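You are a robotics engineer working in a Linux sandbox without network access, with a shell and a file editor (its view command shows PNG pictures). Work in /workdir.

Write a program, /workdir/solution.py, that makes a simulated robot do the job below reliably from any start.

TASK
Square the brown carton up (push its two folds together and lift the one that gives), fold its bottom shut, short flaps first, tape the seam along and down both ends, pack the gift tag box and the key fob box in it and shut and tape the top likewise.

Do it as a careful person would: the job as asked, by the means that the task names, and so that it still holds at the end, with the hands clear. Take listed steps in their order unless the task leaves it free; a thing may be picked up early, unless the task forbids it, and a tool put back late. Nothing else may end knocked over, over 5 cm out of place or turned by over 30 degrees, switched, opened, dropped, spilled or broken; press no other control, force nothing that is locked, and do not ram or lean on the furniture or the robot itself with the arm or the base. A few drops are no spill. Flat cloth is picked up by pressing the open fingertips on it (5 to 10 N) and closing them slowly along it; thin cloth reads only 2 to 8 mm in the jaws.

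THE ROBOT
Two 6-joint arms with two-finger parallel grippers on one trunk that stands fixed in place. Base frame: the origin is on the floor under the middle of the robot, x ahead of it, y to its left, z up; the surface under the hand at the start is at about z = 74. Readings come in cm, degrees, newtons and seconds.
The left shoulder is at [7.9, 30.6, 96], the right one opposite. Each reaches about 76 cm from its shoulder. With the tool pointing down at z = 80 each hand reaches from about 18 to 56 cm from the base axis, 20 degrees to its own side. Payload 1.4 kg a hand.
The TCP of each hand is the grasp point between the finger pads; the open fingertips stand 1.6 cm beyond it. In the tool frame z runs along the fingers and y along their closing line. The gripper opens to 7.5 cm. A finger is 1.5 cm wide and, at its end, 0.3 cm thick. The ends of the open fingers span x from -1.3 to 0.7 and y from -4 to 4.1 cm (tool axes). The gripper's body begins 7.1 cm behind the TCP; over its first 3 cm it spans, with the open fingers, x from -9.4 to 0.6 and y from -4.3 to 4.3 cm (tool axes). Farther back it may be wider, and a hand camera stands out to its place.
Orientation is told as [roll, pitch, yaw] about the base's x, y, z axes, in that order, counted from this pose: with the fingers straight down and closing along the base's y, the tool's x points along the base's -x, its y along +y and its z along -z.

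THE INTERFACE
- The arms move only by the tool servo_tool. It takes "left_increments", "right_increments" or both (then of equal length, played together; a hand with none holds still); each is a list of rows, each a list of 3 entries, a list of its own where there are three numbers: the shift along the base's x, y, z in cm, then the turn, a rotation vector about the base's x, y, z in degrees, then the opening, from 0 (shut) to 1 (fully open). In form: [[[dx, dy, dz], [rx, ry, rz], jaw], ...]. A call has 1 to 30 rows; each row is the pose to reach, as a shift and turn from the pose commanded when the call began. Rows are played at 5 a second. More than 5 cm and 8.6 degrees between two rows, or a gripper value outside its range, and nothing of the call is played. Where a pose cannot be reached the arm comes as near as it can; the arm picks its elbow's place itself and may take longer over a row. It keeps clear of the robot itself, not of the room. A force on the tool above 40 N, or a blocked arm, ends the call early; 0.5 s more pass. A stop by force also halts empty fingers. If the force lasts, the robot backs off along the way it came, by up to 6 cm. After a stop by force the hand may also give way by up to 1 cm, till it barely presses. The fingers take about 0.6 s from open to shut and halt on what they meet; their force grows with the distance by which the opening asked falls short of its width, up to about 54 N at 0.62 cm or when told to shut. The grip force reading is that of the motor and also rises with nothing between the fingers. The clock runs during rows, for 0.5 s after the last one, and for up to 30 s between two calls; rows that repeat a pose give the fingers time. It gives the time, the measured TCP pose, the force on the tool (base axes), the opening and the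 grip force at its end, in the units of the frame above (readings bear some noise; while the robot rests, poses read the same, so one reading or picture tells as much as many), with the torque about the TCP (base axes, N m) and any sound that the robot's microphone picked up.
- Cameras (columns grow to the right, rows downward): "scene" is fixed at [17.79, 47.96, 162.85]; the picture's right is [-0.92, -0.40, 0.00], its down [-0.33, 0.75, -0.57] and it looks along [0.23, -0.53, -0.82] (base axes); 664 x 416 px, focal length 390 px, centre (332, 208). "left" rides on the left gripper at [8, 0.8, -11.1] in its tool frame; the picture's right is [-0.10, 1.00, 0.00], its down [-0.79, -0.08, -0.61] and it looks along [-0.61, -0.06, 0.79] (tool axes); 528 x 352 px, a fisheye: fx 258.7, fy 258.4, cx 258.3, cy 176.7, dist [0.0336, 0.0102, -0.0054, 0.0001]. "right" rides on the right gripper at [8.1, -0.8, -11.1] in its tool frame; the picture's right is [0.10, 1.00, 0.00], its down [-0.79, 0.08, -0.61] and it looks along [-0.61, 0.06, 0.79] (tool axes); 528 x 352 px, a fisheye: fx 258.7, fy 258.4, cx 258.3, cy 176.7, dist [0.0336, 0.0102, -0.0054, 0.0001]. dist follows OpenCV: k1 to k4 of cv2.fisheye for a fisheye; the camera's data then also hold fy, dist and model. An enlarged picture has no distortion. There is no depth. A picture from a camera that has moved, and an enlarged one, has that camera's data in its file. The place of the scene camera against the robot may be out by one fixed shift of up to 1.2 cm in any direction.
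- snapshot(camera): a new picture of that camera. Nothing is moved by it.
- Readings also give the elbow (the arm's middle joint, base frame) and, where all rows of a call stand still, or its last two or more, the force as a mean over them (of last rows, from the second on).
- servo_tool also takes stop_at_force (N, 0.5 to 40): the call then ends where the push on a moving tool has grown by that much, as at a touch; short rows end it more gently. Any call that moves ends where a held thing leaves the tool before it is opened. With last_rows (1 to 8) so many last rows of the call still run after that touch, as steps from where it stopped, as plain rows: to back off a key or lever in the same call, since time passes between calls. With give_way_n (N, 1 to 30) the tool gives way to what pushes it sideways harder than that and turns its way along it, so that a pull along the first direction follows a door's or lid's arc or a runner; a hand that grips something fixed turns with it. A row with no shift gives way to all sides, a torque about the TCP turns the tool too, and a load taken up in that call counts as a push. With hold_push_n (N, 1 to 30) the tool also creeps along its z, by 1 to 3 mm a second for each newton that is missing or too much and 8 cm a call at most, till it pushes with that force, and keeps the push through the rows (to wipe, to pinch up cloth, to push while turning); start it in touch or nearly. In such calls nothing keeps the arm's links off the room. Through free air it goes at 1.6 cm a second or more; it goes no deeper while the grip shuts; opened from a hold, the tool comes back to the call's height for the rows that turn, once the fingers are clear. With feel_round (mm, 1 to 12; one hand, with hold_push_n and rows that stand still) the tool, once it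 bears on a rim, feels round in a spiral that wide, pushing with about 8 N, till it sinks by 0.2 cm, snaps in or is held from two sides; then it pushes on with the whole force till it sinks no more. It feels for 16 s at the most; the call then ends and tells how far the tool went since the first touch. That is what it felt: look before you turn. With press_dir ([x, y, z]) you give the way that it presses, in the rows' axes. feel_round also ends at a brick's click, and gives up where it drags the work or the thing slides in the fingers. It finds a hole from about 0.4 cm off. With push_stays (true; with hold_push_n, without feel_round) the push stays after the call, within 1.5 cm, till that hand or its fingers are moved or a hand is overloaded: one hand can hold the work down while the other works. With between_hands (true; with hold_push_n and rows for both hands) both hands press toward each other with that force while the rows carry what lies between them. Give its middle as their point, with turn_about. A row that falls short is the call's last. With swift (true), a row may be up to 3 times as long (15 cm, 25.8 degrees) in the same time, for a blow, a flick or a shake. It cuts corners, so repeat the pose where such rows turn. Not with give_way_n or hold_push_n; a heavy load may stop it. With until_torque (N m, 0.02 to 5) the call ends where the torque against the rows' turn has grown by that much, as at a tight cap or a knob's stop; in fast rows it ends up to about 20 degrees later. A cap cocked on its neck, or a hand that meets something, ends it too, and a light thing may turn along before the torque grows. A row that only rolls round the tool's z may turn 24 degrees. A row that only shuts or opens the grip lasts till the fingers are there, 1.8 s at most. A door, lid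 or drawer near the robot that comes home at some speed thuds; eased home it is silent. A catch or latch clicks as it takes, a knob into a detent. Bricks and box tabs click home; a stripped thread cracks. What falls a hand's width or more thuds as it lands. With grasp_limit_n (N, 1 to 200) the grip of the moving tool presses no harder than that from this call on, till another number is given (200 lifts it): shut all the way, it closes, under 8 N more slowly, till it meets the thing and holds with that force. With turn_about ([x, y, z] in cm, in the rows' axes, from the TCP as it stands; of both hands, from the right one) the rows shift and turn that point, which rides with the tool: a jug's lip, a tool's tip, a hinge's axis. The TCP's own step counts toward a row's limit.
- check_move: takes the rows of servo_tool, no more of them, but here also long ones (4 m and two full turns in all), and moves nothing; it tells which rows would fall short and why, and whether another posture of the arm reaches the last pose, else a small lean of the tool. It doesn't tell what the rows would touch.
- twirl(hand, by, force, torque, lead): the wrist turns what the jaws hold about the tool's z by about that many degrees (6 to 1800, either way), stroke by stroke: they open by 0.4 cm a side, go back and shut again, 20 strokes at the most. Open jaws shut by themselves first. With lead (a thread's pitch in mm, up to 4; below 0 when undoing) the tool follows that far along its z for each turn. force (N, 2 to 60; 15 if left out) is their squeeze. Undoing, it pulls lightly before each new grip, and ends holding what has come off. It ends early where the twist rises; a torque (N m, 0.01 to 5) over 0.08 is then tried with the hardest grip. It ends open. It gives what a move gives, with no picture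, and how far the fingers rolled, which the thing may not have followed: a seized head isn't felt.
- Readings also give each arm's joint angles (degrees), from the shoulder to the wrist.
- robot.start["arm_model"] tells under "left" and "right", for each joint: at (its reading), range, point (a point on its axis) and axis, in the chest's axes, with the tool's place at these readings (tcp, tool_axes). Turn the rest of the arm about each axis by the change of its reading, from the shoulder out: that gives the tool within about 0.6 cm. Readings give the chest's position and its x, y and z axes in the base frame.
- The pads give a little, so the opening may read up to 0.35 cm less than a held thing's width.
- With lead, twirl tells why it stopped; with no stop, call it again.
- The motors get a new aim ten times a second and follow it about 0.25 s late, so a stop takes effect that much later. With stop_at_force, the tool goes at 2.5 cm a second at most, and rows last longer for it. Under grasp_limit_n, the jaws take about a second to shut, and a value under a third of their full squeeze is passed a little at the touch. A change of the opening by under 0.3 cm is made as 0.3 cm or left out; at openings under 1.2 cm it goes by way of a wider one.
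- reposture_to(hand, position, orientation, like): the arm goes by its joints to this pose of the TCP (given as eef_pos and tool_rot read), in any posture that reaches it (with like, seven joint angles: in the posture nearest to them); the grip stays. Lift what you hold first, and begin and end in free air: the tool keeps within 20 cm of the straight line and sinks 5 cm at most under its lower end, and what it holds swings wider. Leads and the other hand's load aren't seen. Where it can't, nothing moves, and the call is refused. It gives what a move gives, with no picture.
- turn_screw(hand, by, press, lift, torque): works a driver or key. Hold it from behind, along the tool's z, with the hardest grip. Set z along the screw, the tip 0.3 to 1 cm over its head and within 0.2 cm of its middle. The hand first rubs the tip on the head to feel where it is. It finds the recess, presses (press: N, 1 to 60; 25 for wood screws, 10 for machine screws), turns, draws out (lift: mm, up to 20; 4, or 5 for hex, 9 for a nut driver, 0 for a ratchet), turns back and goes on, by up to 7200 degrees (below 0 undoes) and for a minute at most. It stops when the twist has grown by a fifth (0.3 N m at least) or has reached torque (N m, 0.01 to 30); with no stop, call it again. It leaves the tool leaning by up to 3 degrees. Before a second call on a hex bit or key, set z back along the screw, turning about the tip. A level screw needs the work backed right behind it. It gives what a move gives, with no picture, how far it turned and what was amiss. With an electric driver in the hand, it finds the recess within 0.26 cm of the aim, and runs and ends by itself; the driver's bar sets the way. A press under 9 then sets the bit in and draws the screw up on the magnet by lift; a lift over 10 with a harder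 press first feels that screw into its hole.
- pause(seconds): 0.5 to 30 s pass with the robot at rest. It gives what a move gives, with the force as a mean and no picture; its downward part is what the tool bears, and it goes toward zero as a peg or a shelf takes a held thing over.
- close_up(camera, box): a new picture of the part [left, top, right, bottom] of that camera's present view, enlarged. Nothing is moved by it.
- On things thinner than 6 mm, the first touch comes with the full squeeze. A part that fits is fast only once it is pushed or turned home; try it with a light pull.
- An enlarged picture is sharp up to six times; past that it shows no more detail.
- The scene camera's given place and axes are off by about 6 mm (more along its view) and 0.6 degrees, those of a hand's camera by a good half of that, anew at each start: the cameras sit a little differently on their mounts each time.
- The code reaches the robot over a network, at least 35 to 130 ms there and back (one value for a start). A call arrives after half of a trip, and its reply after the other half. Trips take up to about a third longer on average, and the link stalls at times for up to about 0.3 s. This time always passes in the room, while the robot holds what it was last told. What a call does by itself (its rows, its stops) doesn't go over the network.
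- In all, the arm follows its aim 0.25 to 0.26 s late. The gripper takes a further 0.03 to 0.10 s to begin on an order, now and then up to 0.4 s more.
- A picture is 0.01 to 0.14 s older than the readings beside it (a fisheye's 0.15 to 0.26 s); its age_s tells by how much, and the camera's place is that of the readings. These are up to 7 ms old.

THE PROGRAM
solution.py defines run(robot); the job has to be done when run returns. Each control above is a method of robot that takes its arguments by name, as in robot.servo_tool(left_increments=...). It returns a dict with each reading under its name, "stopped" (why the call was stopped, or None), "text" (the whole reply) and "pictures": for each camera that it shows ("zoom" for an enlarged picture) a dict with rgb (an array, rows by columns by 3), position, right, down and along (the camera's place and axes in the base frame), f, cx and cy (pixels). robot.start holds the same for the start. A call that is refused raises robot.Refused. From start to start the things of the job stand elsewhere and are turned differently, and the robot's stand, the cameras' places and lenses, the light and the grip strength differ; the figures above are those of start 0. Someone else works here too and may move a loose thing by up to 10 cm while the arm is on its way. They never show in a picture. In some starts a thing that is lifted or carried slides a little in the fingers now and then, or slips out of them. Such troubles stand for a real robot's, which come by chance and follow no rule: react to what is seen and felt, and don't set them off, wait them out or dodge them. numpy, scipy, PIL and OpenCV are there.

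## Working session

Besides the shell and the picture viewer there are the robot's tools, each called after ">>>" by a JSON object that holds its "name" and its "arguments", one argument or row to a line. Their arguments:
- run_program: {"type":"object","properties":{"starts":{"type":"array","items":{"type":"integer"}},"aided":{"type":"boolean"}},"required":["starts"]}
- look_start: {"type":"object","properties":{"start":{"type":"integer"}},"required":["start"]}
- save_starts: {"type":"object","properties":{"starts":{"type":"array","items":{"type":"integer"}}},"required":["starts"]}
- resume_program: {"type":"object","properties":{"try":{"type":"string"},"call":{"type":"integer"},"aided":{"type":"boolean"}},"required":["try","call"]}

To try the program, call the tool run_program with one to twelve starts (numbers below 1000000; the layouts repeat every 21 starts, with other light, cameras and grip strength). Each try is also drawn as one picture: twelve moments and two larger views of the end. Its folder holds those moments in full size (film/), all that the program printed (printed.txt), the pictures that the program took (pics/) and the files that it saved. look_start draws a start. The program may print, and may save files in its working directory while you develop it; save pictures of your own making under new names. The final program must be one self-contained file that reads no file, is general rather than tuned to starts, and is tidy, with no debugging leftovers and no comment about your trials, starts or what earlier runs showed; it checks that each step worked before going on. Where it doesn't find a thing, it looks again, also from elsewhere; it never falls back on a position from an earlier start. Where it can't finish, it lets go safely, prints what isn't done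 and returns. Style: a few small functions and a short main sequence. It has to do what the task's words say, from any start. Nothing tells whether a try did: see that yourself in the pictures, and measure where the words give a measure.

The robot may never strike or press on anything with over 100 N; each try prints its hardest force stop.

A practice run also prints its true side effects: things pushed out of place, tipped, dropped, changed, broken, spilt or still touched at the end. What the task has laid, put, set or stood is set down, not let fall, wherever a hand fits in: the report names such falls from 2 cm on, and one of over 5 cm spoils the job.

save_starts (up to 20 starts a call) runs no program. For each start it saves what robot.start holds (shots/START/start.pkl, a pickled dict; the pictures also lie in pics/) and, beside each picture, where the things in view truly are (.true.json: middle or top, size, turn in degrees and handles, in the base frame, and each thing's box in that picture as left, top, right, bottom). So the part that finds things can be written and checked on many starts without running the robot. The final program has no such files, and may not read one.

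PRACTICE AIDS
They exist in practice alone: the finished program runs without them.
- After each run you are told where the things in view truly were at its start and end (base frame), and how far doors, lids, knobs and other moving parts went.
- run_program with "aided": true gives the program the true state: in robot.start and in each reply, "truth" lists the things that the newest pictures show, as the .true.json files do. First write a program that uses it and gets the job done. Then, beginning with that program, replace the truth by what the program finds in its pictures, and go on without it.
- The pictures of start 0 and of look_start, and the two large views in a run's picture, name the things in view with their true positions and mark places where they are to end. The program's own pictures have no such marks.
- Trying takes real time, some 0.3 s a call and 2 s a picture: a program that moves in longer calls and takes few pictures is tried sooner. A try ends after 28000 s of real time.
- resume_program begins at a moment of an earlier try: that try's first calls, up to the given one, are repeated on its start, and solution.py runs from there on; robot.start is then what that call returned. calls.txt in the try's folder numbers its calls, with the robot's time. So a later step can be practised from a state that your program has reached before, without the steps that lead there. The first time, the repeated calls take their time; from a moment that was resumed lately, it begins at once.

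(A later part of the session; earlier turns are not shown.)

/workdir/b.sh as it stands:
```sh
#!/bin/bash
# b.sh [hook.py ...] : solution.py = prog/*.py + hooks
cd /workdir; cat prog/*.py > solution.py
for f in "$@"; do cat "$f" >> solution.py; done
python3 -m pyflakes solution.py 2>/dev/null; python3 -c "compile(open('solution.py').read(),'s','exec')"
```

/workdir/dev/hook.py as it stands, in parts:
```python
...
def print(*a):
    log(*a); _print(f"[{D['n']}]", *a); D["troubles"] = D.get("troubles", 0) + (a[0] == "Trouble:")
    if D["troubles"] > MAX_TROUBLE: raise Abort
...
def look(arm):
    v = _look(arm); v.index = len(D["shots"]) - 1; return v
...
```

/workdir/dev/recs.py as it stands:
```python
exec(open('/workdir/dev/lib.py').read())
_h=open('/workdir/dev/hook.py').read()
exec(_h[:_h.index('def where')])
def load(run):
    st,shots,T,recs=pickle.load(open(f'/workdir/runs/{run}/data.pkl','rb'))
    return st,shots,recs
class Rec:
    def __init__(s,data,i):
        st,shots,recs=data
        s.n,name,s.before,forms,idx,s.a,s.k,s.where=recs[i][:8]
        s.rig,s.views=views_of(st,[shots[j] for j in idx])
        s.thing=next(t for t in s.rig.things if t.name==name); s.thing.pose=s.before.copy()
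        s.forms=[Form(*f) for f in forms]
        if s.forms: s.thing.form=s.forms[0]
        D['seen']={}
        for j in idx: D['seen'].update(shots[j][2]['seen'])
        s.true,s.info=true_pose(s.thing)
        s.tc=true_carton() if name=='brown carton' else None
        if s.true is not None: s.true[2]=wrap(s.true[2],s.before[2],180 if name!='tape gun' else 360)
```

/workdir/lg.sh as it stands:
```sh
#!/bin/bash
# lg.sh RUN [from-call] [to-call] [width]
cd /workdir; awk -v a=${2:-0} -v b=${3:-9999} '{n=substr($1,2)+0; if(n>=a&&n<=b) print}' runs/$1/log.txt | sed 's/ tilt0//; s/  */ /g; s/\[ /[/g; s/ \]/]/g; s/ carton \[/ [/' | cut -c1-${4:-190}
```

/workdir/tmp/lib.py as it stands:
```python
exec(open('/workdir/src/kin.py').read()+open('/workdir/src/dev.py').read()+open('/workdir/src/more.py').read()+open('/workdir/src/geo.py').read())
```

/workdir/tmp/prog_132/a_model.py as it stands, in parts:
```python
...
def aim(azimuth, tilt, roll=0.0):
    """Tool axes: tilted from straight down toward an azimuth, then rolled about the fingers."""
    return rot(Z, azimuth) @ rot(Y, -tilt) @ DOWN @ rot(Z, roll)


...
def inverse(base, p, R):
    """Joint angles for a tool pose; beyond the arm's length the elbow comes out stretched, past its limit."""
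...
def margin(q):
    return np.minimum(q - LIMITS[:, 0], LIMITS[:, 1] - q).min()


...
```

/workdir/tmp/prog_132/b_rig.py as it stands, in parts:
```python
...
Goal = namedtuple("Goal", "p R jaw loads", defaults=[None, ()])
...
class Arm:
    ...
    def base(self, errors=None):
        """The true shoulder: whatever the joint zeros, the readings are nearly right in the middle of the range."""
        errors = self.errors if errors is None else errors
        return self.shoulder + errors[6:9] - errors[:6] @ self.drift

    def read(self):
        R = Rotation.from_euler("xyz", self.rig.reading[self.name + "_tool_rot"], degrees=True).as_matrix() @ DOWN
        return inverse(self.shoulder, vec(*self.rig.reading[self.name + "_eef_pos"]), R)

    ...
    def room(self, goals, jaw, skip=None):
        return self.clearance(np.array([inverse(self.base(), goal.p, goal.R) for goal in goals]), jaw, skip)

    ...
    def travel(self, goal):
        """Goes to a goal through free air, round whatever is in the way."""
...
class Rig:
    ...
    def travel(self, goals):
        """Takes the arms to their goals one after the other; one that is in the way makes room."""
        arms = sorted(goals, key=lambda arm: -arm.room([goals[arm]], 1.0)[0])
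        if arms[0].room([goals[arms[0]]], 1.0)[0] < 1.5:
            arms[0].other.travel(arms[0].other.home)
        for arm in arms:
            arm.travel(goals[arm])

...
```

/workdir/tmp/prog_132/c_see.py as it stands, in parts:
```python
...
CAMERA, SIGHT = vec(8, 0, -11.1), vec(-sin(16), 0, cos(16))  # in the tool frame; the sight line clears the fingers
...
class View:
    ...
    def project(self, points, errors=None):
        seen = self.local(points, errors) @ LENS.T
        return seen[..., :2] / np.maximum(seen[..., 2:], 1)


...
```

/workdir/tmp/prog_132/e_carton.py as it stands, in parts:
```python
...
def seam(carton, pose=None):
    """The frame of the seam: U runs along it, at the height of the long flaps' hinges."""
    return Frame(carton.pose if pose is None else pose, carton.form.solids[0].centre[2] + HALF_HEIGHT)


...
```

View /workdir/tmp/m.png

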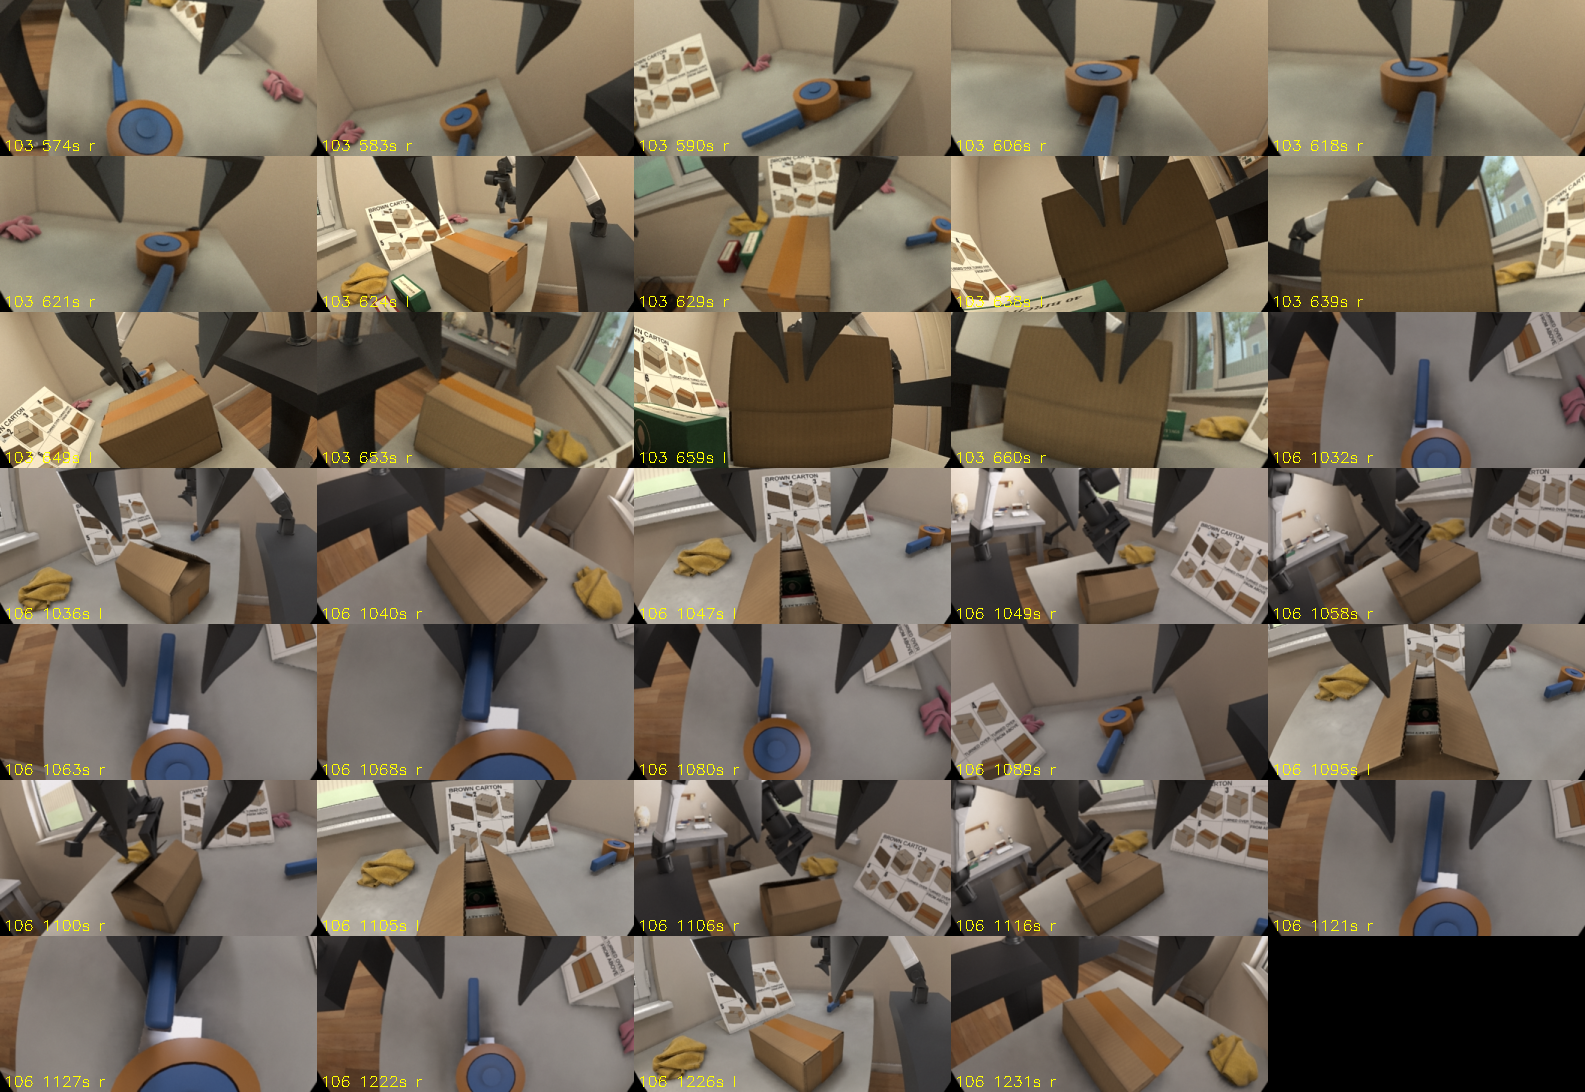

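```bash
cd /workdir && cat > tmp/h_far.py <<'EOF'


# test: look at the far end wall when all is done
_tidy = tidy_up
def far_goal(rig):
    C = seam(rig.carton); target = C(-11.35, 0, -4); O = []
    for arm in rig.arms:
        for az, steep, d, roll in product(range(0, 360, 20), (20, 35, 50, 65), (20, 26), range(-180, 180, 30)):
            R = aim(az, steep - 16, roll); g = Goal(target - R @ (SIGHT * d + CAMERA), R, 1.0); s = (R @ SIGHT) @ C.U
            if s > .15 and margin(inverse(arm.base(), g.p, g.R)) > 8: O.append((s, arm, g))
    return [(s, arm, g) for s, arm, g in sorted(O, key=lambda o: -o[0])[:80] if arm.room([g], 1.0)[0] > 3.5]
def tidy_up(rig):
    _tidy(rig)
    for s, arm, g in far_goal(rig)[:4]:
        try: arm.travel(g)
        except Failed: continue
        v = arm.look(); C = seam(rig.carton); i, j = np.meshgrid(np.arange(192) / 12, np.arange(144) / 12)
        px = np.float32(v.project(C(-11.35, 8, .65) - i[..., None] * C.V - j[..., None] * Z)); im = cv2.remap(v.rgb, px[..., 0], px[..., 1], cv2.INTER_LINEAR)
        cv2.imwrite("far.png", np.uint8(np.clip(im * 150 / max(np.median(im[..., 0]), 1), 0, 255))[..., ::-1]); arm.travel(arm.home); break
EOF
cat > tmp/chk3.py <<'EOF'
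exec(open('/workdir/dev/recs.py').read())
exec(open('/workdir/tmp/h_far.py').read())
data=load('130_start54')
i=[i for i,r in enumerate(data[2]) if r[7].startswith('find<tape_shut')][-1]
r=Rec(data,i); rig=r.rig; rig.things=[rig.carton]
t=time.time(); print([(round(s,2),a.name,g.p) for s,a,g in far_goal(rig)[:4]],time.time()-t)
EOF
python3 tmp/chk3.py; ./b.sh dev/hook.py tmp/h_far.py
```

```text
[(np.float64(0.34), 'right', array([ 52.6, -17.3,  89.9])), (np.float64(0.31), 'right', array([ 53.1, -14.5,  92.2])), (np.float64(0.21), 'right', array([ 53. , -17.3,  90. ])), (np.float64(0.19), 'right', array([ 52. , -10.7,  93.5]))] 0.28249096870422363
```

>>> {"name": "run_program", "arguments": {
  "starts": [110,111,112,113,114,115,116,118],
  "aided": true
}}

```text
start 110: the program ran to its end; ended at 547 s after 296 calls; force stops 0; side effects: none; picture: runs/133_start110/film.png
truly, at the start (base frame, cm): gift tag box middle [51.6, -2.6, 77.7], turned 21.0 degrees; brown carton inside top [52.7, -24.6, 81.8], turned -117.0 degrees; key fob box middle [54.5, 11.8, 77.0], turned -142.0 degrees; brown carton back bottom flap middle [42.0, -36.0, 75.1], turned to 0.0 degrees (shut 90.0, open 0.0); brown carton front bottom flap middle [48.8, -22.6, 74.2], turned to 0.0 degrees (shut 90.0, open 0.0); brown carton left bottom flap middle [50.7, -19.7, 74.8], turned to 0.0 degrees (shut 90.0, open 0.0); brown carton right bottom flap middle [40.8, -39.3, 74.4], turned to -0.0 degrees (shut 90.0, open 0.0); brown carton back wall middle [49.9, -40.0, 75.1], turned to 178.0 degrees (shut 90.0, open 0.0); brown carton left wall middle [58.3, -23.5, 74.8], turned to 2.0 degrees (shut 90.0, open 0.0); brown carton back top flap middle [57.9,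 -44.0, 75.1], turned to 0.0 degrees (shut 90.0, open 0.0); brown carton front top flap middle [64.6, -30.6, 74.2], turned to 0.0 degrees (shut 90.0, open 0.0); brown carton left top flap middle [65.9, -27.3, 74.8], turned to 0.0 degrees (shut 90.0, open 0.0)
truly, at the end (base frame, cm): brown carton middle [41.1, -1.8, 74.2], turned -85.0 degrees; gift tag box middle [60.6, 12.5, 77.7], turned 78.0 degrees; key fob box middle [60.3, 21.5, 77.0], turned -102.0 degrees; brown carton back bottom flap middle [32.3, -3.7, 89.5], turned to 0.0 degrees (shut 90.0, open 0.0); brown carton right bottom flap middle [33.6, -14.2, 81.8], turned to 1.5 degrees (shut 90.0, open 0.0); brown carton left bottom flap middle [31.7, 8.0, 81.9], turned to 0.2 degrees (shut 90.0, open 0.0); brown carton back wall middle [41.2, -3.0, 89.5], turned to 94.7 degrees (shut 90.0, open 0.0); brown carton right wall middle [42.1, -13.5, 81.8], turned to 85.3 degrees (shut 90.0, open 0.0); brown carton left wall middle [40.2, 8.7, 81.9], turned to 85.3 degrees (shut 90.0, open 0.0); brown carton back top flap middle [50.0, -2.3, 89.5], turned to -0.3 degrees (shut 90.0, open 0.0); brown carton left top flap middle [48.7, 9.4, 81.9], turned to 1.3 degrees (shut 90.0, open 0.0); brown carton right top flap middle [50.5, -12.8, 81.8], turned to -0.0 degrees (shut 90.0, open 0.0); brown carton front bottom flap middle [32.2, -2.5, 74.2], turned to 0.2 degrees (shut 90.0, open 0.0)
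truly, parts that move: brown carton back bottom flap turns from 90 (shut) to 0 (open) degrees: 0 at the start, 0 to 0 on the way, 0 at the end; brown carton front bottom flap turns from 90 (shut) to 0 (open) degrees: 0 at the start, 0 to 0.2 on the way, 0.2 at the end; brown carton left bottom flap turns from 90 (shut) to 0 (open) degrees: 0 at the start, 0 to 0.3 on the way, 0.2 at the end; brown carton right bottom flap turns from 90 (shut) to 0 (open) degrees: -0 at the start, -0 to 1.5 on the way, 1.5 at the end; brown carton back wall turns from 90 (shut) to 0 (open) degrees: 178 at the start, 45 to 178 on the way, 94.7 at the end; brown carton left wall turns from 90 (shut) to 0 (open) degrees: 2 at the start, 2 to 135 on the way, 85.3 at the end; brown carton back top flap turns from 90 (shut) to 0 (open) degrees: 0 at the start, -0.3 to 0 on the way, -0.3 at the end; brown carton front top flap turns from 90 (shut) to 0 (open) degrees: 0 at the start, 0 to 0.3 on the way, 0.3 at the end
[275] Trouble: it didn't work to turn the carton
[296] Not done: folding the bottom shut, taping the bottom, packing the boxes, folding the top shut, taping the top

start 111: the program ran to its end; ended at 1095 s after 568 calls; force stops 0; side effects: none; picture: runs/133_start111/film.png
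truly, at the start (base frame, cm): brown carton middle [51.2, -11.2, 74.2], turned -90.0 degrees; gift tag box middle [60.7, 9.0, 77.7], turned -160.0 degrees; brown carton inside top [46.7, -11.2, 81.8], turned -90.0 degrees; key fob box middle [51.6, 20.3, 77.0], turned -180.0 degrees; brown carton front bottom flap middle [42.3, -11.2, 74.2], turned to 0.0 degrees (shut 90.0, open 0.0); brown carton left bottom flap middle [42.7, -7.7, 74.8], turned to 0.0 degrees (shut 90.0, open 0.0); brown carton back bottom flap middle [42.3, -26.2, 75.1], turned to 0.0 degrees (shut 90.0, open 0.0); brown carton left wall middle [51.2, -7.7, 74.8], turned to 2.0 degrees (shut 90.0, open 0.0); brown carton back wall middle [51.2, -26.2, 75.1], turned to 178.0 degrees (shut 90.0, open 0.0); brown carton left top flap middle [59.7, -7.7, 74.8], turned to 0.0 degrees (shut 90.0, open 0.0); brown carton front top flap middle [60.1, -11.2, 74.2], turned to 0.0 degrees (shut 90.0, open 0.0); brown carton back top flap middle [60.1, -26.2, 75.1], turned to 0.0 degrees (shut 90.0, open 0.0)
truly, at the end (base frame, cm): brown carton middle [42.1, -9.7, 79.2], turned 159.0 degrees; brown carton front top flap middle [43.5, -6.1, 84.3], turned to 90.1 degrees (shut 90.0, open 0.0); brown carton right top flap middle [37.9, 0.3, 83.6], turned to 95.0 degrees (shut 90.0, open 0.0); brown carton right wall middle [34.3, 1.6, 79.2], turned to 89.2 degrees (shut 90.0, open 0.0); brown carton back top flap middle [46.1, 1.2, 84.3], turned to 90.3 degrees (shut 90.0, open 0.0); brown carton left top flap middle [51.6, -5.2, 83.9], turned to 90.0 degrees (shut 90.0, open 0.0); brown carton back wall middle [47.5, 4.7, 79.2], turned to 90.8 degrees (shut 90.0, open 0.0)
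truly, parts that move: brown carton front bottom flap turns from 90 (shut) to 0 (open) degrees: 0 at the start, -0.6 to 90.4 on the way, 90 at the end; brown carton left bottom flap turns from 90 (shut) to 0 (open) degrees: 0 at the start, 0 to 167.2 on the way, 89.7 at the end; brown carton back bottom flap turns from 90 (shut) to 0 (open) degrees: 0 at the start, -1.3 to 90.5 on the way, 90 at the end; brown carton left wall turns from 90 (shut) to 0 (open) degrees: 2 at the start, 2 to 135 on the way, 89.2 at the end; brown carton back wall turns from 90 (shut) to 0 (open) degrees: 178 at the start, 45 to 178 on the way, 90.8 at the end; brown carton left top flap turns from 90 (shut) to 0 (open) degrees: 0 at the start, 0 to 96.3 on the way, 90 at the end; brown carton front top flap turns from 90 (shut) to 0 (open) degrees: 0 at the start, -0.6 to 90.3 on the way, 90.1 at the end; brown carton back top flap turns from 90 (shut) to 0 (open) degrees: 0 at the start, -2.2 to 90.4 on the way, 90.3 at the end
[568] Done.

start 112: the program ran to its end; ended at 1149 s after 620 calls; force stops 0; side effects: none; picture: runs/133_start112/film.png
truly, at the start (base frame, cm): gift tag box middle [53.3, 11.4, 77.7], turned -111.0 degrees; brown carton inside top [49.1, -8.8, 81.8], turned -95.0 degrees; key fob box middle [44.0, 24.4, 77.0], turned 152.0 degrees; brown carton back bottom flap middle [43.5, -23.4, 75.1], turned to 0.0 degrees (shut 90.0, open 0.0); brown carton front bottom flap middle [44.7, -8.5, 74.2], turned to 0.0 degrees (shut 90.0, open 0.0); brown carton left bottom flap middle [45.4, -5.0, 74.8], turned to 0.0 degrees (shut 90.0, open 0.0); brown carton back wall middle [52.4, -24.1, 75.1], turned to 178.0 degrees (shut 90.0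, open 0.0); brown carton left wall middle [53.8, -5.7, 74.8], turned to 2.0 degrees (shut 90.0, open 0.0); brown carton back top flap middle [61.2, -24.8, 75.1], turned to 0.0 degrees (shut 90.0, open 0.0); brown carton front top flap middle [62.4, -9.9, 74.2], turned to 0.0 degrees (shut 90.0, open 0.0); brown carton left top flap middle [62.3, -6.3, 74.8], turned to 0.0 degrees (shut 90.0, open 0.0)
truly, at the end (base frame, cm): brown carton middle [42.1, -11.0, 79.2], turned 162.0 degrees; brown carton front top flap middle [43.3, -7.3, 84.3], turned to 90.3 degrees (shut 90.0, open 0.0); brown carton right top flap middle [37.5, -1.3, 83.5], turned to 95.5 degrees (shut 90.0, open 0.0); brown carton right wall middle [33.9, -0.1, 79.2], turned to 89.2 degrees (shut 90.0, open 0.0); brown carton back top flap middle [45.6, 0.0, 84.3], turned to 90.3 degrees (shut 90.0, open 0.0); brown carton back wall middle [46.8, 3.7, 79.2], turned to 90.8 degrees (shut 90.0, open 0.0)
truly, parts that move: brown carton back bottom flap turns from 90 (shut) to 0 (open) degrees: 0 at the start, -2.1 to 90.5 on the way, 90 at the end; brown carton front bottom flap turns from 90 (shut) to 0 (open) degrees: 0 at the start, -0.7 to 90.4 on the way, 90 at the end; brown carton left bottom flap turns from 90 (shut) to 0 (open) degrees: 0 at the start, 0 to 166.8 on the way, 89.7 at the end; brown carton back wall turns from 90 (shut) to 0 (open) degrees: 178 at the start, 45 to 178 on the way, 90.8 at the end; brown carton left wall turns from 90 (shut) to 0 (open) degrees: 2 at the start, 2 to 135 on the way, 89.2 at the end; brown carton back top flap turns from 90 (shut) to 0 (open) degrees: 0 at the start, -0.6 to 90.3 on the way, 90.3 at the end; brown carton front top flap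 turns from 90 (shut) to 0 (open) degrees: 0 at the start, -1.2 to 90.3 on the way, 90.3 at the end; brown carton left top flap turns from 90 (shut) to 0 (open) degrees: 0 at the start, 0 to 98.4 on the way, 90 at the end
[285] Trouble: the tape gun has slid in the fingers
[620] Done.

start 113: the program ran to its end; ended at 1253 s after 680 calls; force stops 0; side effects: none; picture: runs/133_start113/film.png
truly, at the start (base frame, cm): brown carton middle [55.9, -33.8, 74.2], turned -107.0 degrees; gift tag box middle [62.0, -7.2, 77.7], turned -52.0 degrees; brown carton inside top [51.6, -32.5, 81.8], turned -107.0 degrees; key fob box middle [50.9, 6.1, 77.0], turned 172.0 degrees; brown carton back bottom flap middle [43.0, -45.5, 75.1], turned to 0.0 degrees (shut 90.0, open 0.0); brown carton front bottom flap middle [47.4, -31.2, 74.2], turned to 0.0 degrees (shut 90.0, open 0.0); brown carton left bottom flap middle [48.8, -27.9, 74.8], turned to 0.0 degrees (shut 90.0, open 0.0); brown carton right bottom flap middle [42.3, -49.0, 74.4], turned to -0.0 degrees (shut 90.0, open 0.0); brown carton back wall middle [51.4, -48.1, 75.1], turned to 178.0 degrees (shut 90.0, open 0.0); brown carton left wall middle [56.9, -30.5, 74.8], turned to 2.0 degrees (shut 90.0, open 0.0); brown carton back top flap middle [59.9, -50.8, 75.1], turned to 0.0 degrees (shut 90.0, open 0.0); brown carton front top flap middle [64.4, -36.4, 74.2], turned to 0.0 degrees (shut 90.0, open 0.0); brown carton left top flap middle [65.0, -33.0, 74.8], turned to 0.0 degrees (shut 90.0, open 0.0)
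truly, at the end (base frame, cm): brown carton middle [42.1, -10.7, 79.2], turned 161.0 degrees; brown carton front top flap middle [43.4, -7.0, 84.3], turned to 90.1 degrees (shut 90.0, open 0.0); brown carton right top flap middle [37.6, -0.9, 83.6], turned to 94.8 degrees (shut 90.0, open 0.0); brown carton right wall middle [34.0, 0.3, 79.2], turned to 89.3 degrees (shut 90.0, open 0.0); brown carton back top flap middle [45.8, 0.3, 84.3], turned to 90.3 degrees (shut 90.0, open 0.0); brown carton left top flap middle [51.5, -5.8, 83.9], turned to 90.0 degrees (shut 90.0, open 0.0); brown carton back wall middle [47.0, 3.9, 79.2], turned to 90.7 degrees (shut 90.0, open 0.0)
truly, parts that move: brown carton back bottom flap turns from 90 (shut) to 0 (open) degrees: 0 at the start, -1.8 to 90.5 on the way, 90 at the end; brown carton front bottom flap turns from 90 (shut) to 0 (open) degrees: 0 at the start, -0.3 to 90.4 on the way, 90 at the end; brown carton left bottom flap turns from 90 (shut) to 0 (open) degrees: 0 at the start, 0 to 167.3 on the way, 89.7 at the end; brown carton right bottom flap turns from 90 (shut) to 0 (open) degrees: -0 at the start, -0.1 to 167.1 on the way, 91.9 at the end; brown carton back wall turns from 90 (shut) to 0 (open) degrees: 178 at the start, 45 to 178 on the way, 90.7 at the end; brown carton left wall turns from 90 (shut) to 0 (open) degrees: 2 at the start, 2 to 135 on the way, 89.3 at the end; brown carton back top flap turns from 90 (shut) to 0 (open) degrees: 0 at the start, -2 to 90.3 on the way, 90.3 at the end; brown carton front top flap turns from 90 (shut) to 0 (open) degrees: 0 at the start, -0.9 to 90.3 on the way, 90.1 at the end
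[411] Trouble: the brown carton may have been moved
[474] Trouble: stopped in row 5 (left hand): the held thing left the tool; the commanded pose is now the measured one
[680] Done.

start 114: the program ran to its end; ended at 1143 s after 601 calls; force stops 0; side effects: none; picture: runs/133_start114/film.png
truly, at the start (base frame, cm): brown carton middle [49.3, -11.2, 74.2], turned -78.0 degrees; gift tag box middle [54.9, 7.3, 77.7], turned 107.0 degrees; brown carton inside top [45.0, -12.1, 81.8], turned -78.0 degrees; key fob box middle [53.9, 21.0, 77.0], turned 62.0 degrees; brown carton left bottom flap middle [40.3, -9.5, 74.8], turned to 0.0 degrees (shut 90.0, open 0.0); brown carton front bottom flap middle [40.6, -13.0, 74.2], turned to 0.0 degrees (shut 90.0, open 0.0); brown carton back bottom flap middle [43.7, -27.7, 75.1], turned to 0.0 degrees (shut 90.0, open 0.0); brown carton left wall middle [48.6, -7.7, 74.8], turned to 2.0 degrees (shut 90.0, open 0.0); brown carton right bottom flap middle [44.8, -31.0, 74.4], turned to -0.0 degrees (shut 90.0, open 0.0); brown carton back wall middle [52.4, -25.8, 75.1], turned to 178.0 degrees (shut 90.0, open 0.0); brown carton left top flap middle [56.9, -6.0, 74.8], turned to 0.0 degrees (shut 90.0, open 0.0); brown carton right wall middle [53.1, -29.3, 74.4], turned to 2.0 degrees (shut 90.0, open 0.0); brown carton front top flap middle [58.0, -9.4, 74.2], turned to 0.0 degrees (shut 90.0, open 0.0); brown carton back top flap middle [61.1, -24.0, 75.1], turned to 0.0 degrees (shut 90.0, open 0.0); brown carton right top flap middle [61.4, -27.6, 74.4], turned to -0.0 degrees (shut 90.0, open 0.0)
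truly, at the end (base frame, cm): brown carton middle [42.3, -9.9, 79.2], turned 161.0 degrees; brown carton front top flap middle [43.6, -6.3, 84.3], turned to 90.3 degrees (shut 90.0, open 0.0); brown carton right top flap middle [37.8, -0.1, 83.6], turned to 95.2 degrees (shut 90.0, open 0.0); brown carton right wall middle [34.2, 1.1, 79.2], turned to 89.2 degrees (shut 90.0, open 0.0); brown carton back top flap middle [46.0, 1.1, 84.3], turned to 90.3 degrees (shut 90.0, open 0.0); brown carton left top flap middle [51.7, -5.1, 83.9], turned to 90.0 degrees (shut 90.0, open 0.0); brown carton back wall middle [47.3, 4.7, 79.2], turned to 90.8 degrees (shut 90.0, open 0.0)
truly, parts that move: brown carton left bottom flap turns from 90 (shut) to 0 (open) degrees: 0 at the start, 0 to 166.7 on the way, 89.7 at the end; brown carton front bottom flap turns from 90 (shut) to 0 (open) degrees: 0 at the start, -0.6 to 90.4 on the way, 90 at the end; brown carton back bottom flap turns from 90 (shut) to 0 (open) degrees: 0 at the start, -1.6 to 90.5 on the way, 90 at the end; brown carton left wall turns from 90 (shut) to 0 (open) degrees: 2 at the start, 2 to 135 on the way, 89.2 at the end; brown carton right bottom flap turns from 90 (shut) to 0 (open) degrees: -0 at the start, -0 to 167 on the way, 91.6 at the end; brown carton back wall turns from 90 (shut) to 0 (open) degrees: 178 at the start, 45 to 178 on the way, 90.8 at the end; brown carton left top flap turns from 90 (shut) to 0 (open) degrees: 0 at the start, 0 to 100.2 on the way, 90 at the end; brown carton right wall turns from 90 (shut) to 0 (open) degrees: 2 at the start, 2 to 135 on the way, 89.2 at the end
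[283] Trouble: the tape gun has slid in the fingers
[601] Done.

start 115: the program ran to its end; ended at 1062 s after 565 calls; force stops 0; side effects: none; picture: runs/133_start115/film.png
truly, at the start (base frame, cm): brown carton middle [45.4, -6.0, 74.2], turned -45.0 degrees; gift tag box middle [55.5, 14.9, 77.7], turned -72.0 degrees; brown carton inside top [42.3, -9.1, 81.8], turned -45.0 degrees; key fob box middle [39.4, 26.7, 77.0], turned 91.0 degrees; brown carton left bottom flap middle [36.9, -9.5, 74.8], turned to 0.0 degrees (shut 90.0, open 0.0); brown carton front bottom flap middle [39.1, -12.2, 74.2], turned to 0.0 degrees (shut 90.0, open 0.0); brown carton left wall middle [43.0, -3.5, 74.8], turned to 2.0 degrees (shut 90.0, open 0.0); brown carton left top flap middle [49.0, 2.5, 74.8], turned to 0.0 degrees (shut 90.0, open 0.0); brown carton front top flap middle [51.8, 0.3, 74.2], turned to 0.0 degrees (shut 90.0, open 0.0); brown carton back bottom flap middle [49.7, -22.9, 75.1], turned to 0.0 degrees (shut 90.0, open 0.0); brown carton back wall middle [56.0, -16.6, 75.1], turned to 178.0 degrees (shut 90.0, open 0.0); brown carton back top flap middle [62.3, -10.4, 75.1], turned to 0.0 degrees (shut 90.0, open 0.0)
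truly, at the end (base frame, cm): brown carton middle [41.6, -10.1, 79.2], turned 158.0 degrees; brown carton front top flap middle [43.0, -6.5, 84.3], turned to 90.1 degrees (shut 90.0, open 0.0); brown carton right top flap middle [37.5, -0.2, 83.6], turned to 95.2 degrees (shut 90.0, open 0.0); brown carton right wall middle [33.9, 1.2, 79.2], turned to 89.2 degrees (shut 90.0, open 0.0); brown carton back top flap middle [45.6, 0.7, 84.3], turned to 90.3 degrees (shut 90.0, open 0.0); brown carton left top flap middle [51.2, -5.6, 83.9], turned to 90.0 degrees (shut 90.0, open 0.0); brown carton back wall middle [47.1, 4.3, 79.2], turned to 90.8 degrees (shut 90.0, open 0.0)
truly, parts that move: brown carton left bottom flap turns from 90 (shut) to 0 (open) degrees: 0 at the start, 0 to 168.4 on the way, 89.7 at the end; brown carton front bottom flap turns from 90 (shut) to 0 (open) degrees: 0 at the start, 0 to 90.4 on the way, 90 at the end; brown carton left wall turns from 90 (shut) to 0 (open) degrees: 2 at the start, 2 to 135 on the way, 89.2 at the end; brown carton left top flap turns from 90 (shut) to 0 (open) degrees: 0 at the start, 0 to 92.1 on the way, 90 at the end; brown carton front top flap turns from 90 (shut) to 0 (open) degrees: 0 at the start, -1.1 to 90.3 on the way, 90.1 at the end; brown carton back bottom flap turns from 90 (shut) to 0 (open) degrees: 0 at the start, -1.3 to 90.5 on the way, 90 at the end; brown carton back wall turns from 90 (shut) to 0 (open) degrees: 178 at the start, 45 to 178 on the way, 90.8 at the end; brown carton back top flap turns from 90 (shut) to 0 (open) degrees: 0 at the start, -1.2 to 90.3 on the way, 90.3 at the end
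[565] Done.

start 116: the program ran to its end; ended at 1146 s after 571 calls; force stops 0; side effects: none; picture: runs/133_start116/film.png
truly, at the start (base frame, cm): brown carton middle [45.8, -21.6, 74.2], turned -86.0 degrees; gift tag box middle [51.4, -4.2, 77.7], turned -108.0 degrees; brown carton inside top [41.4, -21.9, 81.8], turned -86.0 degrees; key fob box middle [52.7, 10.5, 77.0], turned 145.0 degrees; brown carton back bottom flap middle [38.0, -37.2, 75.1], turned to 0.0 degrees (shut 90.0, open 0.0); brown carton front bottom flap middle [37.0, -22.2, 74.2], turned to 0.0 degrees (shut 90.0, open 0.0); brown carton left bottom flap middle [37.1, -18.7, 74.8], turned to 0.0 degrees (shut 90.0, open 0.0); brown carton back wall middle [46.9, -36.5, 75.1], turned to 178.0 degrees (shut 90.0, open 0.0); brown carton left wall middle [45.6, -18.1, 74.8], turned to 2.0 degrees (shut 90.0, open 0.0); brown carton back top flap middle [55.7, -35.9, 75.1], turned to 0.0 degrees (shut 90.0, open 0.0); brown carton front top flap middle [54.7, -21.0, 74.2], turned to 0.0 degrees (shut 90.0, open 0.0); brown carton left top flap middle [54.0, -17.5, 74.8], turned to 0.0 degrees (shut 90.0, open 0.0); blue tape gun middle [52.2, -58.5, 76.9], turned 13.0 degrees
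truly, at the end (base frame, cm): brown carton middle [42.0, -10.5, 79.2], turned 158.0 degrees; brown carton front top flap middle [43.4, -7.0, 84.3], turned to 90.1 degrees (shut 90.0, open 0.0); brown carton right top flap middle [38.0, -0.5, 83.5], turned to 95.6 degrees (shut 90.0, open 0.0); brown carton right wall middle [34.4, 0.8, 79.2], turned to 89.3 degrees (shut 90.0, open 0.0); brown carton back top flap middle [46.2, 0.3, 84.3], turned to 90.3 degrees (shut 90.0, open 0.0); brown carton left top flap middle [51.6, -6.1, 83.9], turned to 90.0 degrees (shut 90.0, open 0.0); brown carton back wall middle [47.6, 3.8, 79.2], turned to 90.7 degrees (shut 90.0, open 0.0)
truly, parts that move: brown carton back bottom flap turns from 90 (shut) to 0 (open) degrees: 0 at the start, -1.5 to 90.5 on the way, 90 at the end; brown carton front bottom flap turns from 90 (shut) to 0 (open) degrees: 0 at the start, 0 to 90.4 on the way, 90 at the end; brown carton left bottom flap turns from 90 (shut) to 0 (open) degrees: 0 at the start, 0 to 167.8 on the way, 89.7 at the end; brown carton back wall turns from 90 (shut) to 0 (open) degrees: 178 at the start, 45 to 178 on the way, 90.7 at the end; brown carton left wall turns from 90 (shut) to 0 (open) degrees: 2 at the start, 2 to 135 on the way, 89.3 at the end; brown carton back top flap turns from 90 (shut) to 0 (open) degrees: 0 at the start, -1.2 to 90.3 on the way, 90.3 at the end; brown carton front top flap turns from 90 (shut) to 0 (open) degrees: 0 at the start, -2.1 to 90.3 on the way, 90.1 at the end; brown carton left top flap turns from 90 (shut) to 0 (open) degrees: 0 at the start, 0 to 90 on the way, 90 at the end
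[571] Done.

start 118: the program ran to its end; ended at 1345 s after 723 calls; force stops 0; side effects: none; picture: runs/133_start118/film.png
truly, at the start (base frame, cm): brown carton middle [45.3, -11.9, 74.2], turned -90.0 degrees; gift tag box middle [62.5, 8.4, 77.7], turned -69.0 degrees; brown carton inside top [40.9, -11.9, 81.8], turned -90.0 degrees; key fob box middle [48.1, 21.5, 77.0], turned -135.0 degrees; brown carton front bottom flap middle [36.4, -11.9, 74.2], turned to 0.0 degrees (shut 90.0, open 0.0); brown carton back bottom flap middle [36.4, -26.9, 75.1], turned to 0.0 degrees (shut 90.0, open 0.0); brown carton left bottom flap middle [36.8, -8.4, 74.8], turned to 0.0 degrees (shut 90.0, open 0.0); brown carton right bottom flap middle [36.8, -30.4, 74.4], turned to -0.0 degrees (shut 90.0, open 0.0); brown carton back wall middle [45.3, -26.9, 75.1], turned to 178.0 degrees (shut 90.0, open 0.0); brown carton left wall middle [45.3, -8.4, 74.8], turned to 2.0 degrees (shut 90.0, open 0.0); brown carton right wall middle [45.3, -30.5, 74.4], turned to 2.0 degrees (shut 90.0, open 0.0); brown carton left top flap middle [53.8, -8.4, 74.8], turned to 0.0 degrees (shut 90.0, open 0.0); brown carton front top flap middle [54.2, -12.0, 74.2], turned to 0.0 degrees (shut 90.0, open 0.0); brown carton back top flap middle [54.2, -27.0, 75.1], turned to 0.0 degrees (shut 90.0, open 0.0); brown carton right top flap middle [53.8, -30.5, 74.4], turned to -0.0 degrees (shut 90.0, open 0.0)
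truly, at the end (base frame, cm): brown carton middle [42.0, -10.9, 79.2], turned 161.0 degrees; brown carton front top flap middle [43.3, -7.3, 84.3], turned to 90.2 degrees (shut 90.0, open 0.0); brown carton right top flap middle [37.5, -1.1, 83.6], turned to 95.4 degrees (shut 90.0, open 0.0); brown carton right wall middle [33.9, 0.1, 79.2], turned to 89.0 degrees (shut 90.0, open 0.0); brown carton back top flap middle [45.6, 0.1, 84.3], turned to 90.3 degrees (shut 90.0, open 0.0); brown carton left top flap middle [51.4, -6.1, 83.9], turned to 90.0 degrees (shut 90.0, open 0.0); brown carton back wall middle [46.9, 3.7, 79.2], turned to 91.0 degrees (shut 90.0, open 0.0)
truly, parts that move: brown carton front bottom flap turns from 90 (shut) to 0 (open) degrees: 0 at the start, -1.5 to 90.5 on the way, 90 at the end; brown carton back bottom flap turns from 90 (shut) to 0 (open) degrees: 0 at the start, -1.1 to 90.5 on the way, 90 at the end; brown carton left bottom flap turns from 90 (shut) to 0 (open) degrees: 0 at the start, 0 to 167.7 on the way, 89.7 at the end; brown carton right bottom flap turns from 90 (shut) to 0 (open) degrees: -0 at the start, -0 to 167.6 on the way, 90.4 at the end; brown carton back wall turns from 90 (shut) to 0 (open) degrees: 178 at the start, 45 to 178 on the way, 91 at the end; brown carton left wall turns from 90 (shut) to 0 (open) degrees: 2 at the start, 2 to 135 on the way, 89 at the end; brown carton right wall turns from 90 (shut) to 0 (open) degrees: 2 at the start, 2 to 135 on the way, 89 at the end; brown carton left top flap turns from 90 (shut) to 0 (open) degrees: 0 at the start, 0 to 96.3 on the way, 90 at the end
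[284] Trouble: stopped in row 6 (right hand): the held thing left the tool; the commanded pose is now the measured one
[302] Trouble: stopped in row 18 (right hand): the held thing left the tool; the commanded pose is now the measured one
[370] Trouble: the tape gun has slid in the fingers
[723] Done.
```

```bash
cd /workdir && ./lg.sh 133_start110 1 300 | cut -c1-200 | grep -v "^\[1[0-9] \|relocate\|confirm<take" | head -90; python3 - <<'EOF'
import cv2,glob,numpy as np
I=[]
for f in sorted(glob.glob('/workdir/runs/133_start*/far.png')):
    im=cv2.imread(f); cv2.putText(im,f.split('/')[-2][-3:],(3,138),0,.5,(0,255,255),1); I.append(im)
cv2.imwrite('/workdir/tmp/m.png',np.hstack(I))
EOF
```

```text
[34 43s] calib 0.89 L[0.3 1.2 0. 1. 1.2 -0.6 0. -0. -0.5] R[-0.1 0.3 -0.2 0.7 2.1 2.5 -0. 0. -0.3] [53.2 -33.6 -117.2] err [-0.1 -0.3 -0.4] z74.6 th2 
[37 48s] find<find_things #0 44/0.83 d6.3 gun [46.7 -58. -19.9] err [-0.5 -0.3 0.1] z76.9 U
[40 54s] find<find_things #1 95/0.81 d0.1 gun [46.7 -57.9 -19.3] err [-0.5 -0.2 0.7] z76.9 U
[43 58s] find<find_things #2 45/0.98 d3.4 tag [52.1 -2.9 -69.7] err [0.5 -0.3 -0.7] z77.7
[46 61s] find<find_things #3 38/0.90 d3.0 fob [55. 11.8 -51.] err [0.5 0. 1.] z77.0
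[46 61s] ===== making room
[80 127s] confirm<slide #8 138/0.93 d0.3 [53.4 -33.8 -117.3] err [0. -0.5 -0.5] z74.6 th2 
[82 139s] slide r miss[-0. -0.1 -0.3] [40.5 -11.8 -117.] z74.6 th2 
[88 145s] find<lay_out #9 222/0.92 d4.6 [40.7 -11.7 -117.1] err [0.2 0.1 -0.1] z74.6 th2 
[132 213s] calib 0.85 L[0.4 0.7 -0.2 1.6 1.2 -0.4 0. 0.1 -0.4] R[-0. 0.1 0.2 0.5 2.1 2.8 -0. -0.1 -0.1] [40.4 -11.8 -117.4] err [-0.1 -0. -0.4] z74.6 th2 
[135 221s] find<make_room #10 59/0.92 d0.2 gun [46.9 -57.9 -18.8] err [-0.3 -0.2 1.2] z76.9 U
[148 248s] ===== squaring the carton up
[154 258s] confirm<slide #13 239/0.94 d0.1 [40.4 -11.9 -117.5] err [-0.1 -0.1 -0.6] z74.6 th2 
[156 268s] slide l miss[-0.1 0. -0.4] r miss[-0.1 -0.1 -0.2] [39.4 -7.5 -86.9] z74.6 th2 
[162 274s] find<lay_out #14 230/0.86 d0.4 [39.4 -7.7 -87.6] err [-0. -0.2 -0.7] z74.6 th2 
[168 281s] confirm<meet_folds #15 193/0.80 d0.5 [39.4 -7.2 -87.6] err [-0. 0.3 -0.7] z74.6 th2 
[184 300s] push_folds l miss[0. -0.3 0.1] r miss[-0.3 0.4 -0.] [39.3 -7.6 -87.5] z75.2 th6 
[185 301s] push_folds l miss[0. -0.5 0.2] r miss[-0.3 0.6 0.3] [39.3 -7.6 -87.4] z75.4 th8 
[186 305s] push_folds l miss[0.1 0. 0.] r miss[0.1 -0.8 -0.5] [39.4 -7.1 -87.1] z78.1 tilt7 th11 
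[188 316s] push_folds l miss[0.1 0.4 0.] r miss[-0.1 -1.1 1.3] [38.6 4.2 -88.4] z80.6 tilt3 th135 
[190 333s] push_folds l miss[0.1 0.4 0.] r miss[-0.4 -0.1 0.4] [38.9 -3.9 -88.1] z81.1 th65 
[191 335s] push_folds l miss[0.1 0. -0.2] r miss[-0.1 0. 0.] [38.9 -4. -88.1] z81.1 th64 
[197 343s] find<square_up #16 256/0.81 d2.1 ly65,0,0,0 [38.8 -4. -89.] err [-0.1 -0.1 -0.9] z81.1 th64 
[197 343s] ===== folding the bottom shut
[203 357s] confirm<centre #17 217/0.68 d0.3 ly66,0,0,0 [38.6 -4.3 -88.4] err [-0.2 -0.4 -0.3] z81.1 th64 
[204 364s] centre l miss[-0. -0.1 -0.1] r miss[-0.2 0. -0.1] [41.3 -2. -83.5] z81.8 th81 
[210 373s] find<turn_to #18 218/0.72 d1.1 ly81,0,0,0 [41.1 -2.3 -84.4] err [-0.2 -0.2 -0.9] z81.8 th81 
[216 383s] confirm<centre #19 226/0.61 d0.1 ly84,0,0,0 [41. -2.4 -83.9] err [-0.3 -0.3 -0.4] z81.8 th81 
[217 390s] centre l miss[-0.1 -0.1 -0.1] r miss[-0.1 -0. -0.2] [41.4 -2.1 -84.] z81.8 th81 
[223 398s] find<turn_to #20 208/0.69 d1.2 ly81,0,0,0 [41.2 -2.3 -82.8] err [-0.2 -0.1 1.2] z81.8 th81 
[229 409s] confirm<centre #21 205/0.55 d0.1 ly83,0,0,0 [41.3 -2.4 -82.4] err [-0.1 -0.2 1.6] z81.8 th81 
[230 416s] centre l miss[-0.1 -0.1 -0.2] r miss[-0.2 -0. -0.2] [41.5 -2.2 -84.] z81.8 th81 
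[236 424s] find<turn_to #22 223/0.73 d1.3 ly81,0,0,0 [41.3 -2.3 -84.4] err [-0.2 -0.1 -0.4] z81.8 th81 
[242 435s] confirm<centre #23 228/0.60 d0.3 ly85,0,0,0 [41.3 -2.6 -84.2] err [-0.2 -0.4 -0.2] z81.8 th81 
[243 442s] centre l miss[0. -0. -0.2] r miss[-0.3 0.1 -0.3] [41.3 -2.3 -84.3] z81.8 th84 
[249 450s] find<turn_to #24 213/0.71 d1.1 ly85,0,0,0 [41.1 -2.4 -84.7] err [-0.2 -0.2 -0.4] z81.8 th84 
[255 460s] confirm<centre #25 253/0.66 d0.2 ly89,0,0,0 [41. -2.6 -84.5] err [-0.3 -0.3 -0.2] z81.8 th84 
[256 467s] centre l miss[-0.1 -0.1 -0.3] r miss[-0.1 -0.2 -0.1] [41.2 -2.3 -84.8] z81.8 th85 
[262 475s] find<turn_to #26 219/0.72 d1.1 ly85,0,0,0 [41.1 -2.5 -85.1] err [-0.1 -0.2 -0.3] z81.8 th85 
[268 486s] confirm<centre #27 243/0.64 d0.1 ly90,0,0,0 [41. -2.6 -84.7] err [-0.2 -0.3 0.2] z81.8 th85 
[269 492s] centre l miss[-0. 0.1 -0.1] r miss[-0. -0.1 -0.1] [41.1 -2.4 -85.2] z81.8 th85 
[275 500s] find<turn_to #28 226/0.73 d1.0 ly85,0,0,0 [41. -2.6 -85.7] err [-0.1 -0.2 -0.5] z81.8 th85 
[275 500s] Trouble: it didn't work to turn the carton
[296 546s] Not done: folding the bottom shut, taping the bottom, packing the boxes, folding the top shut, taping the top
```

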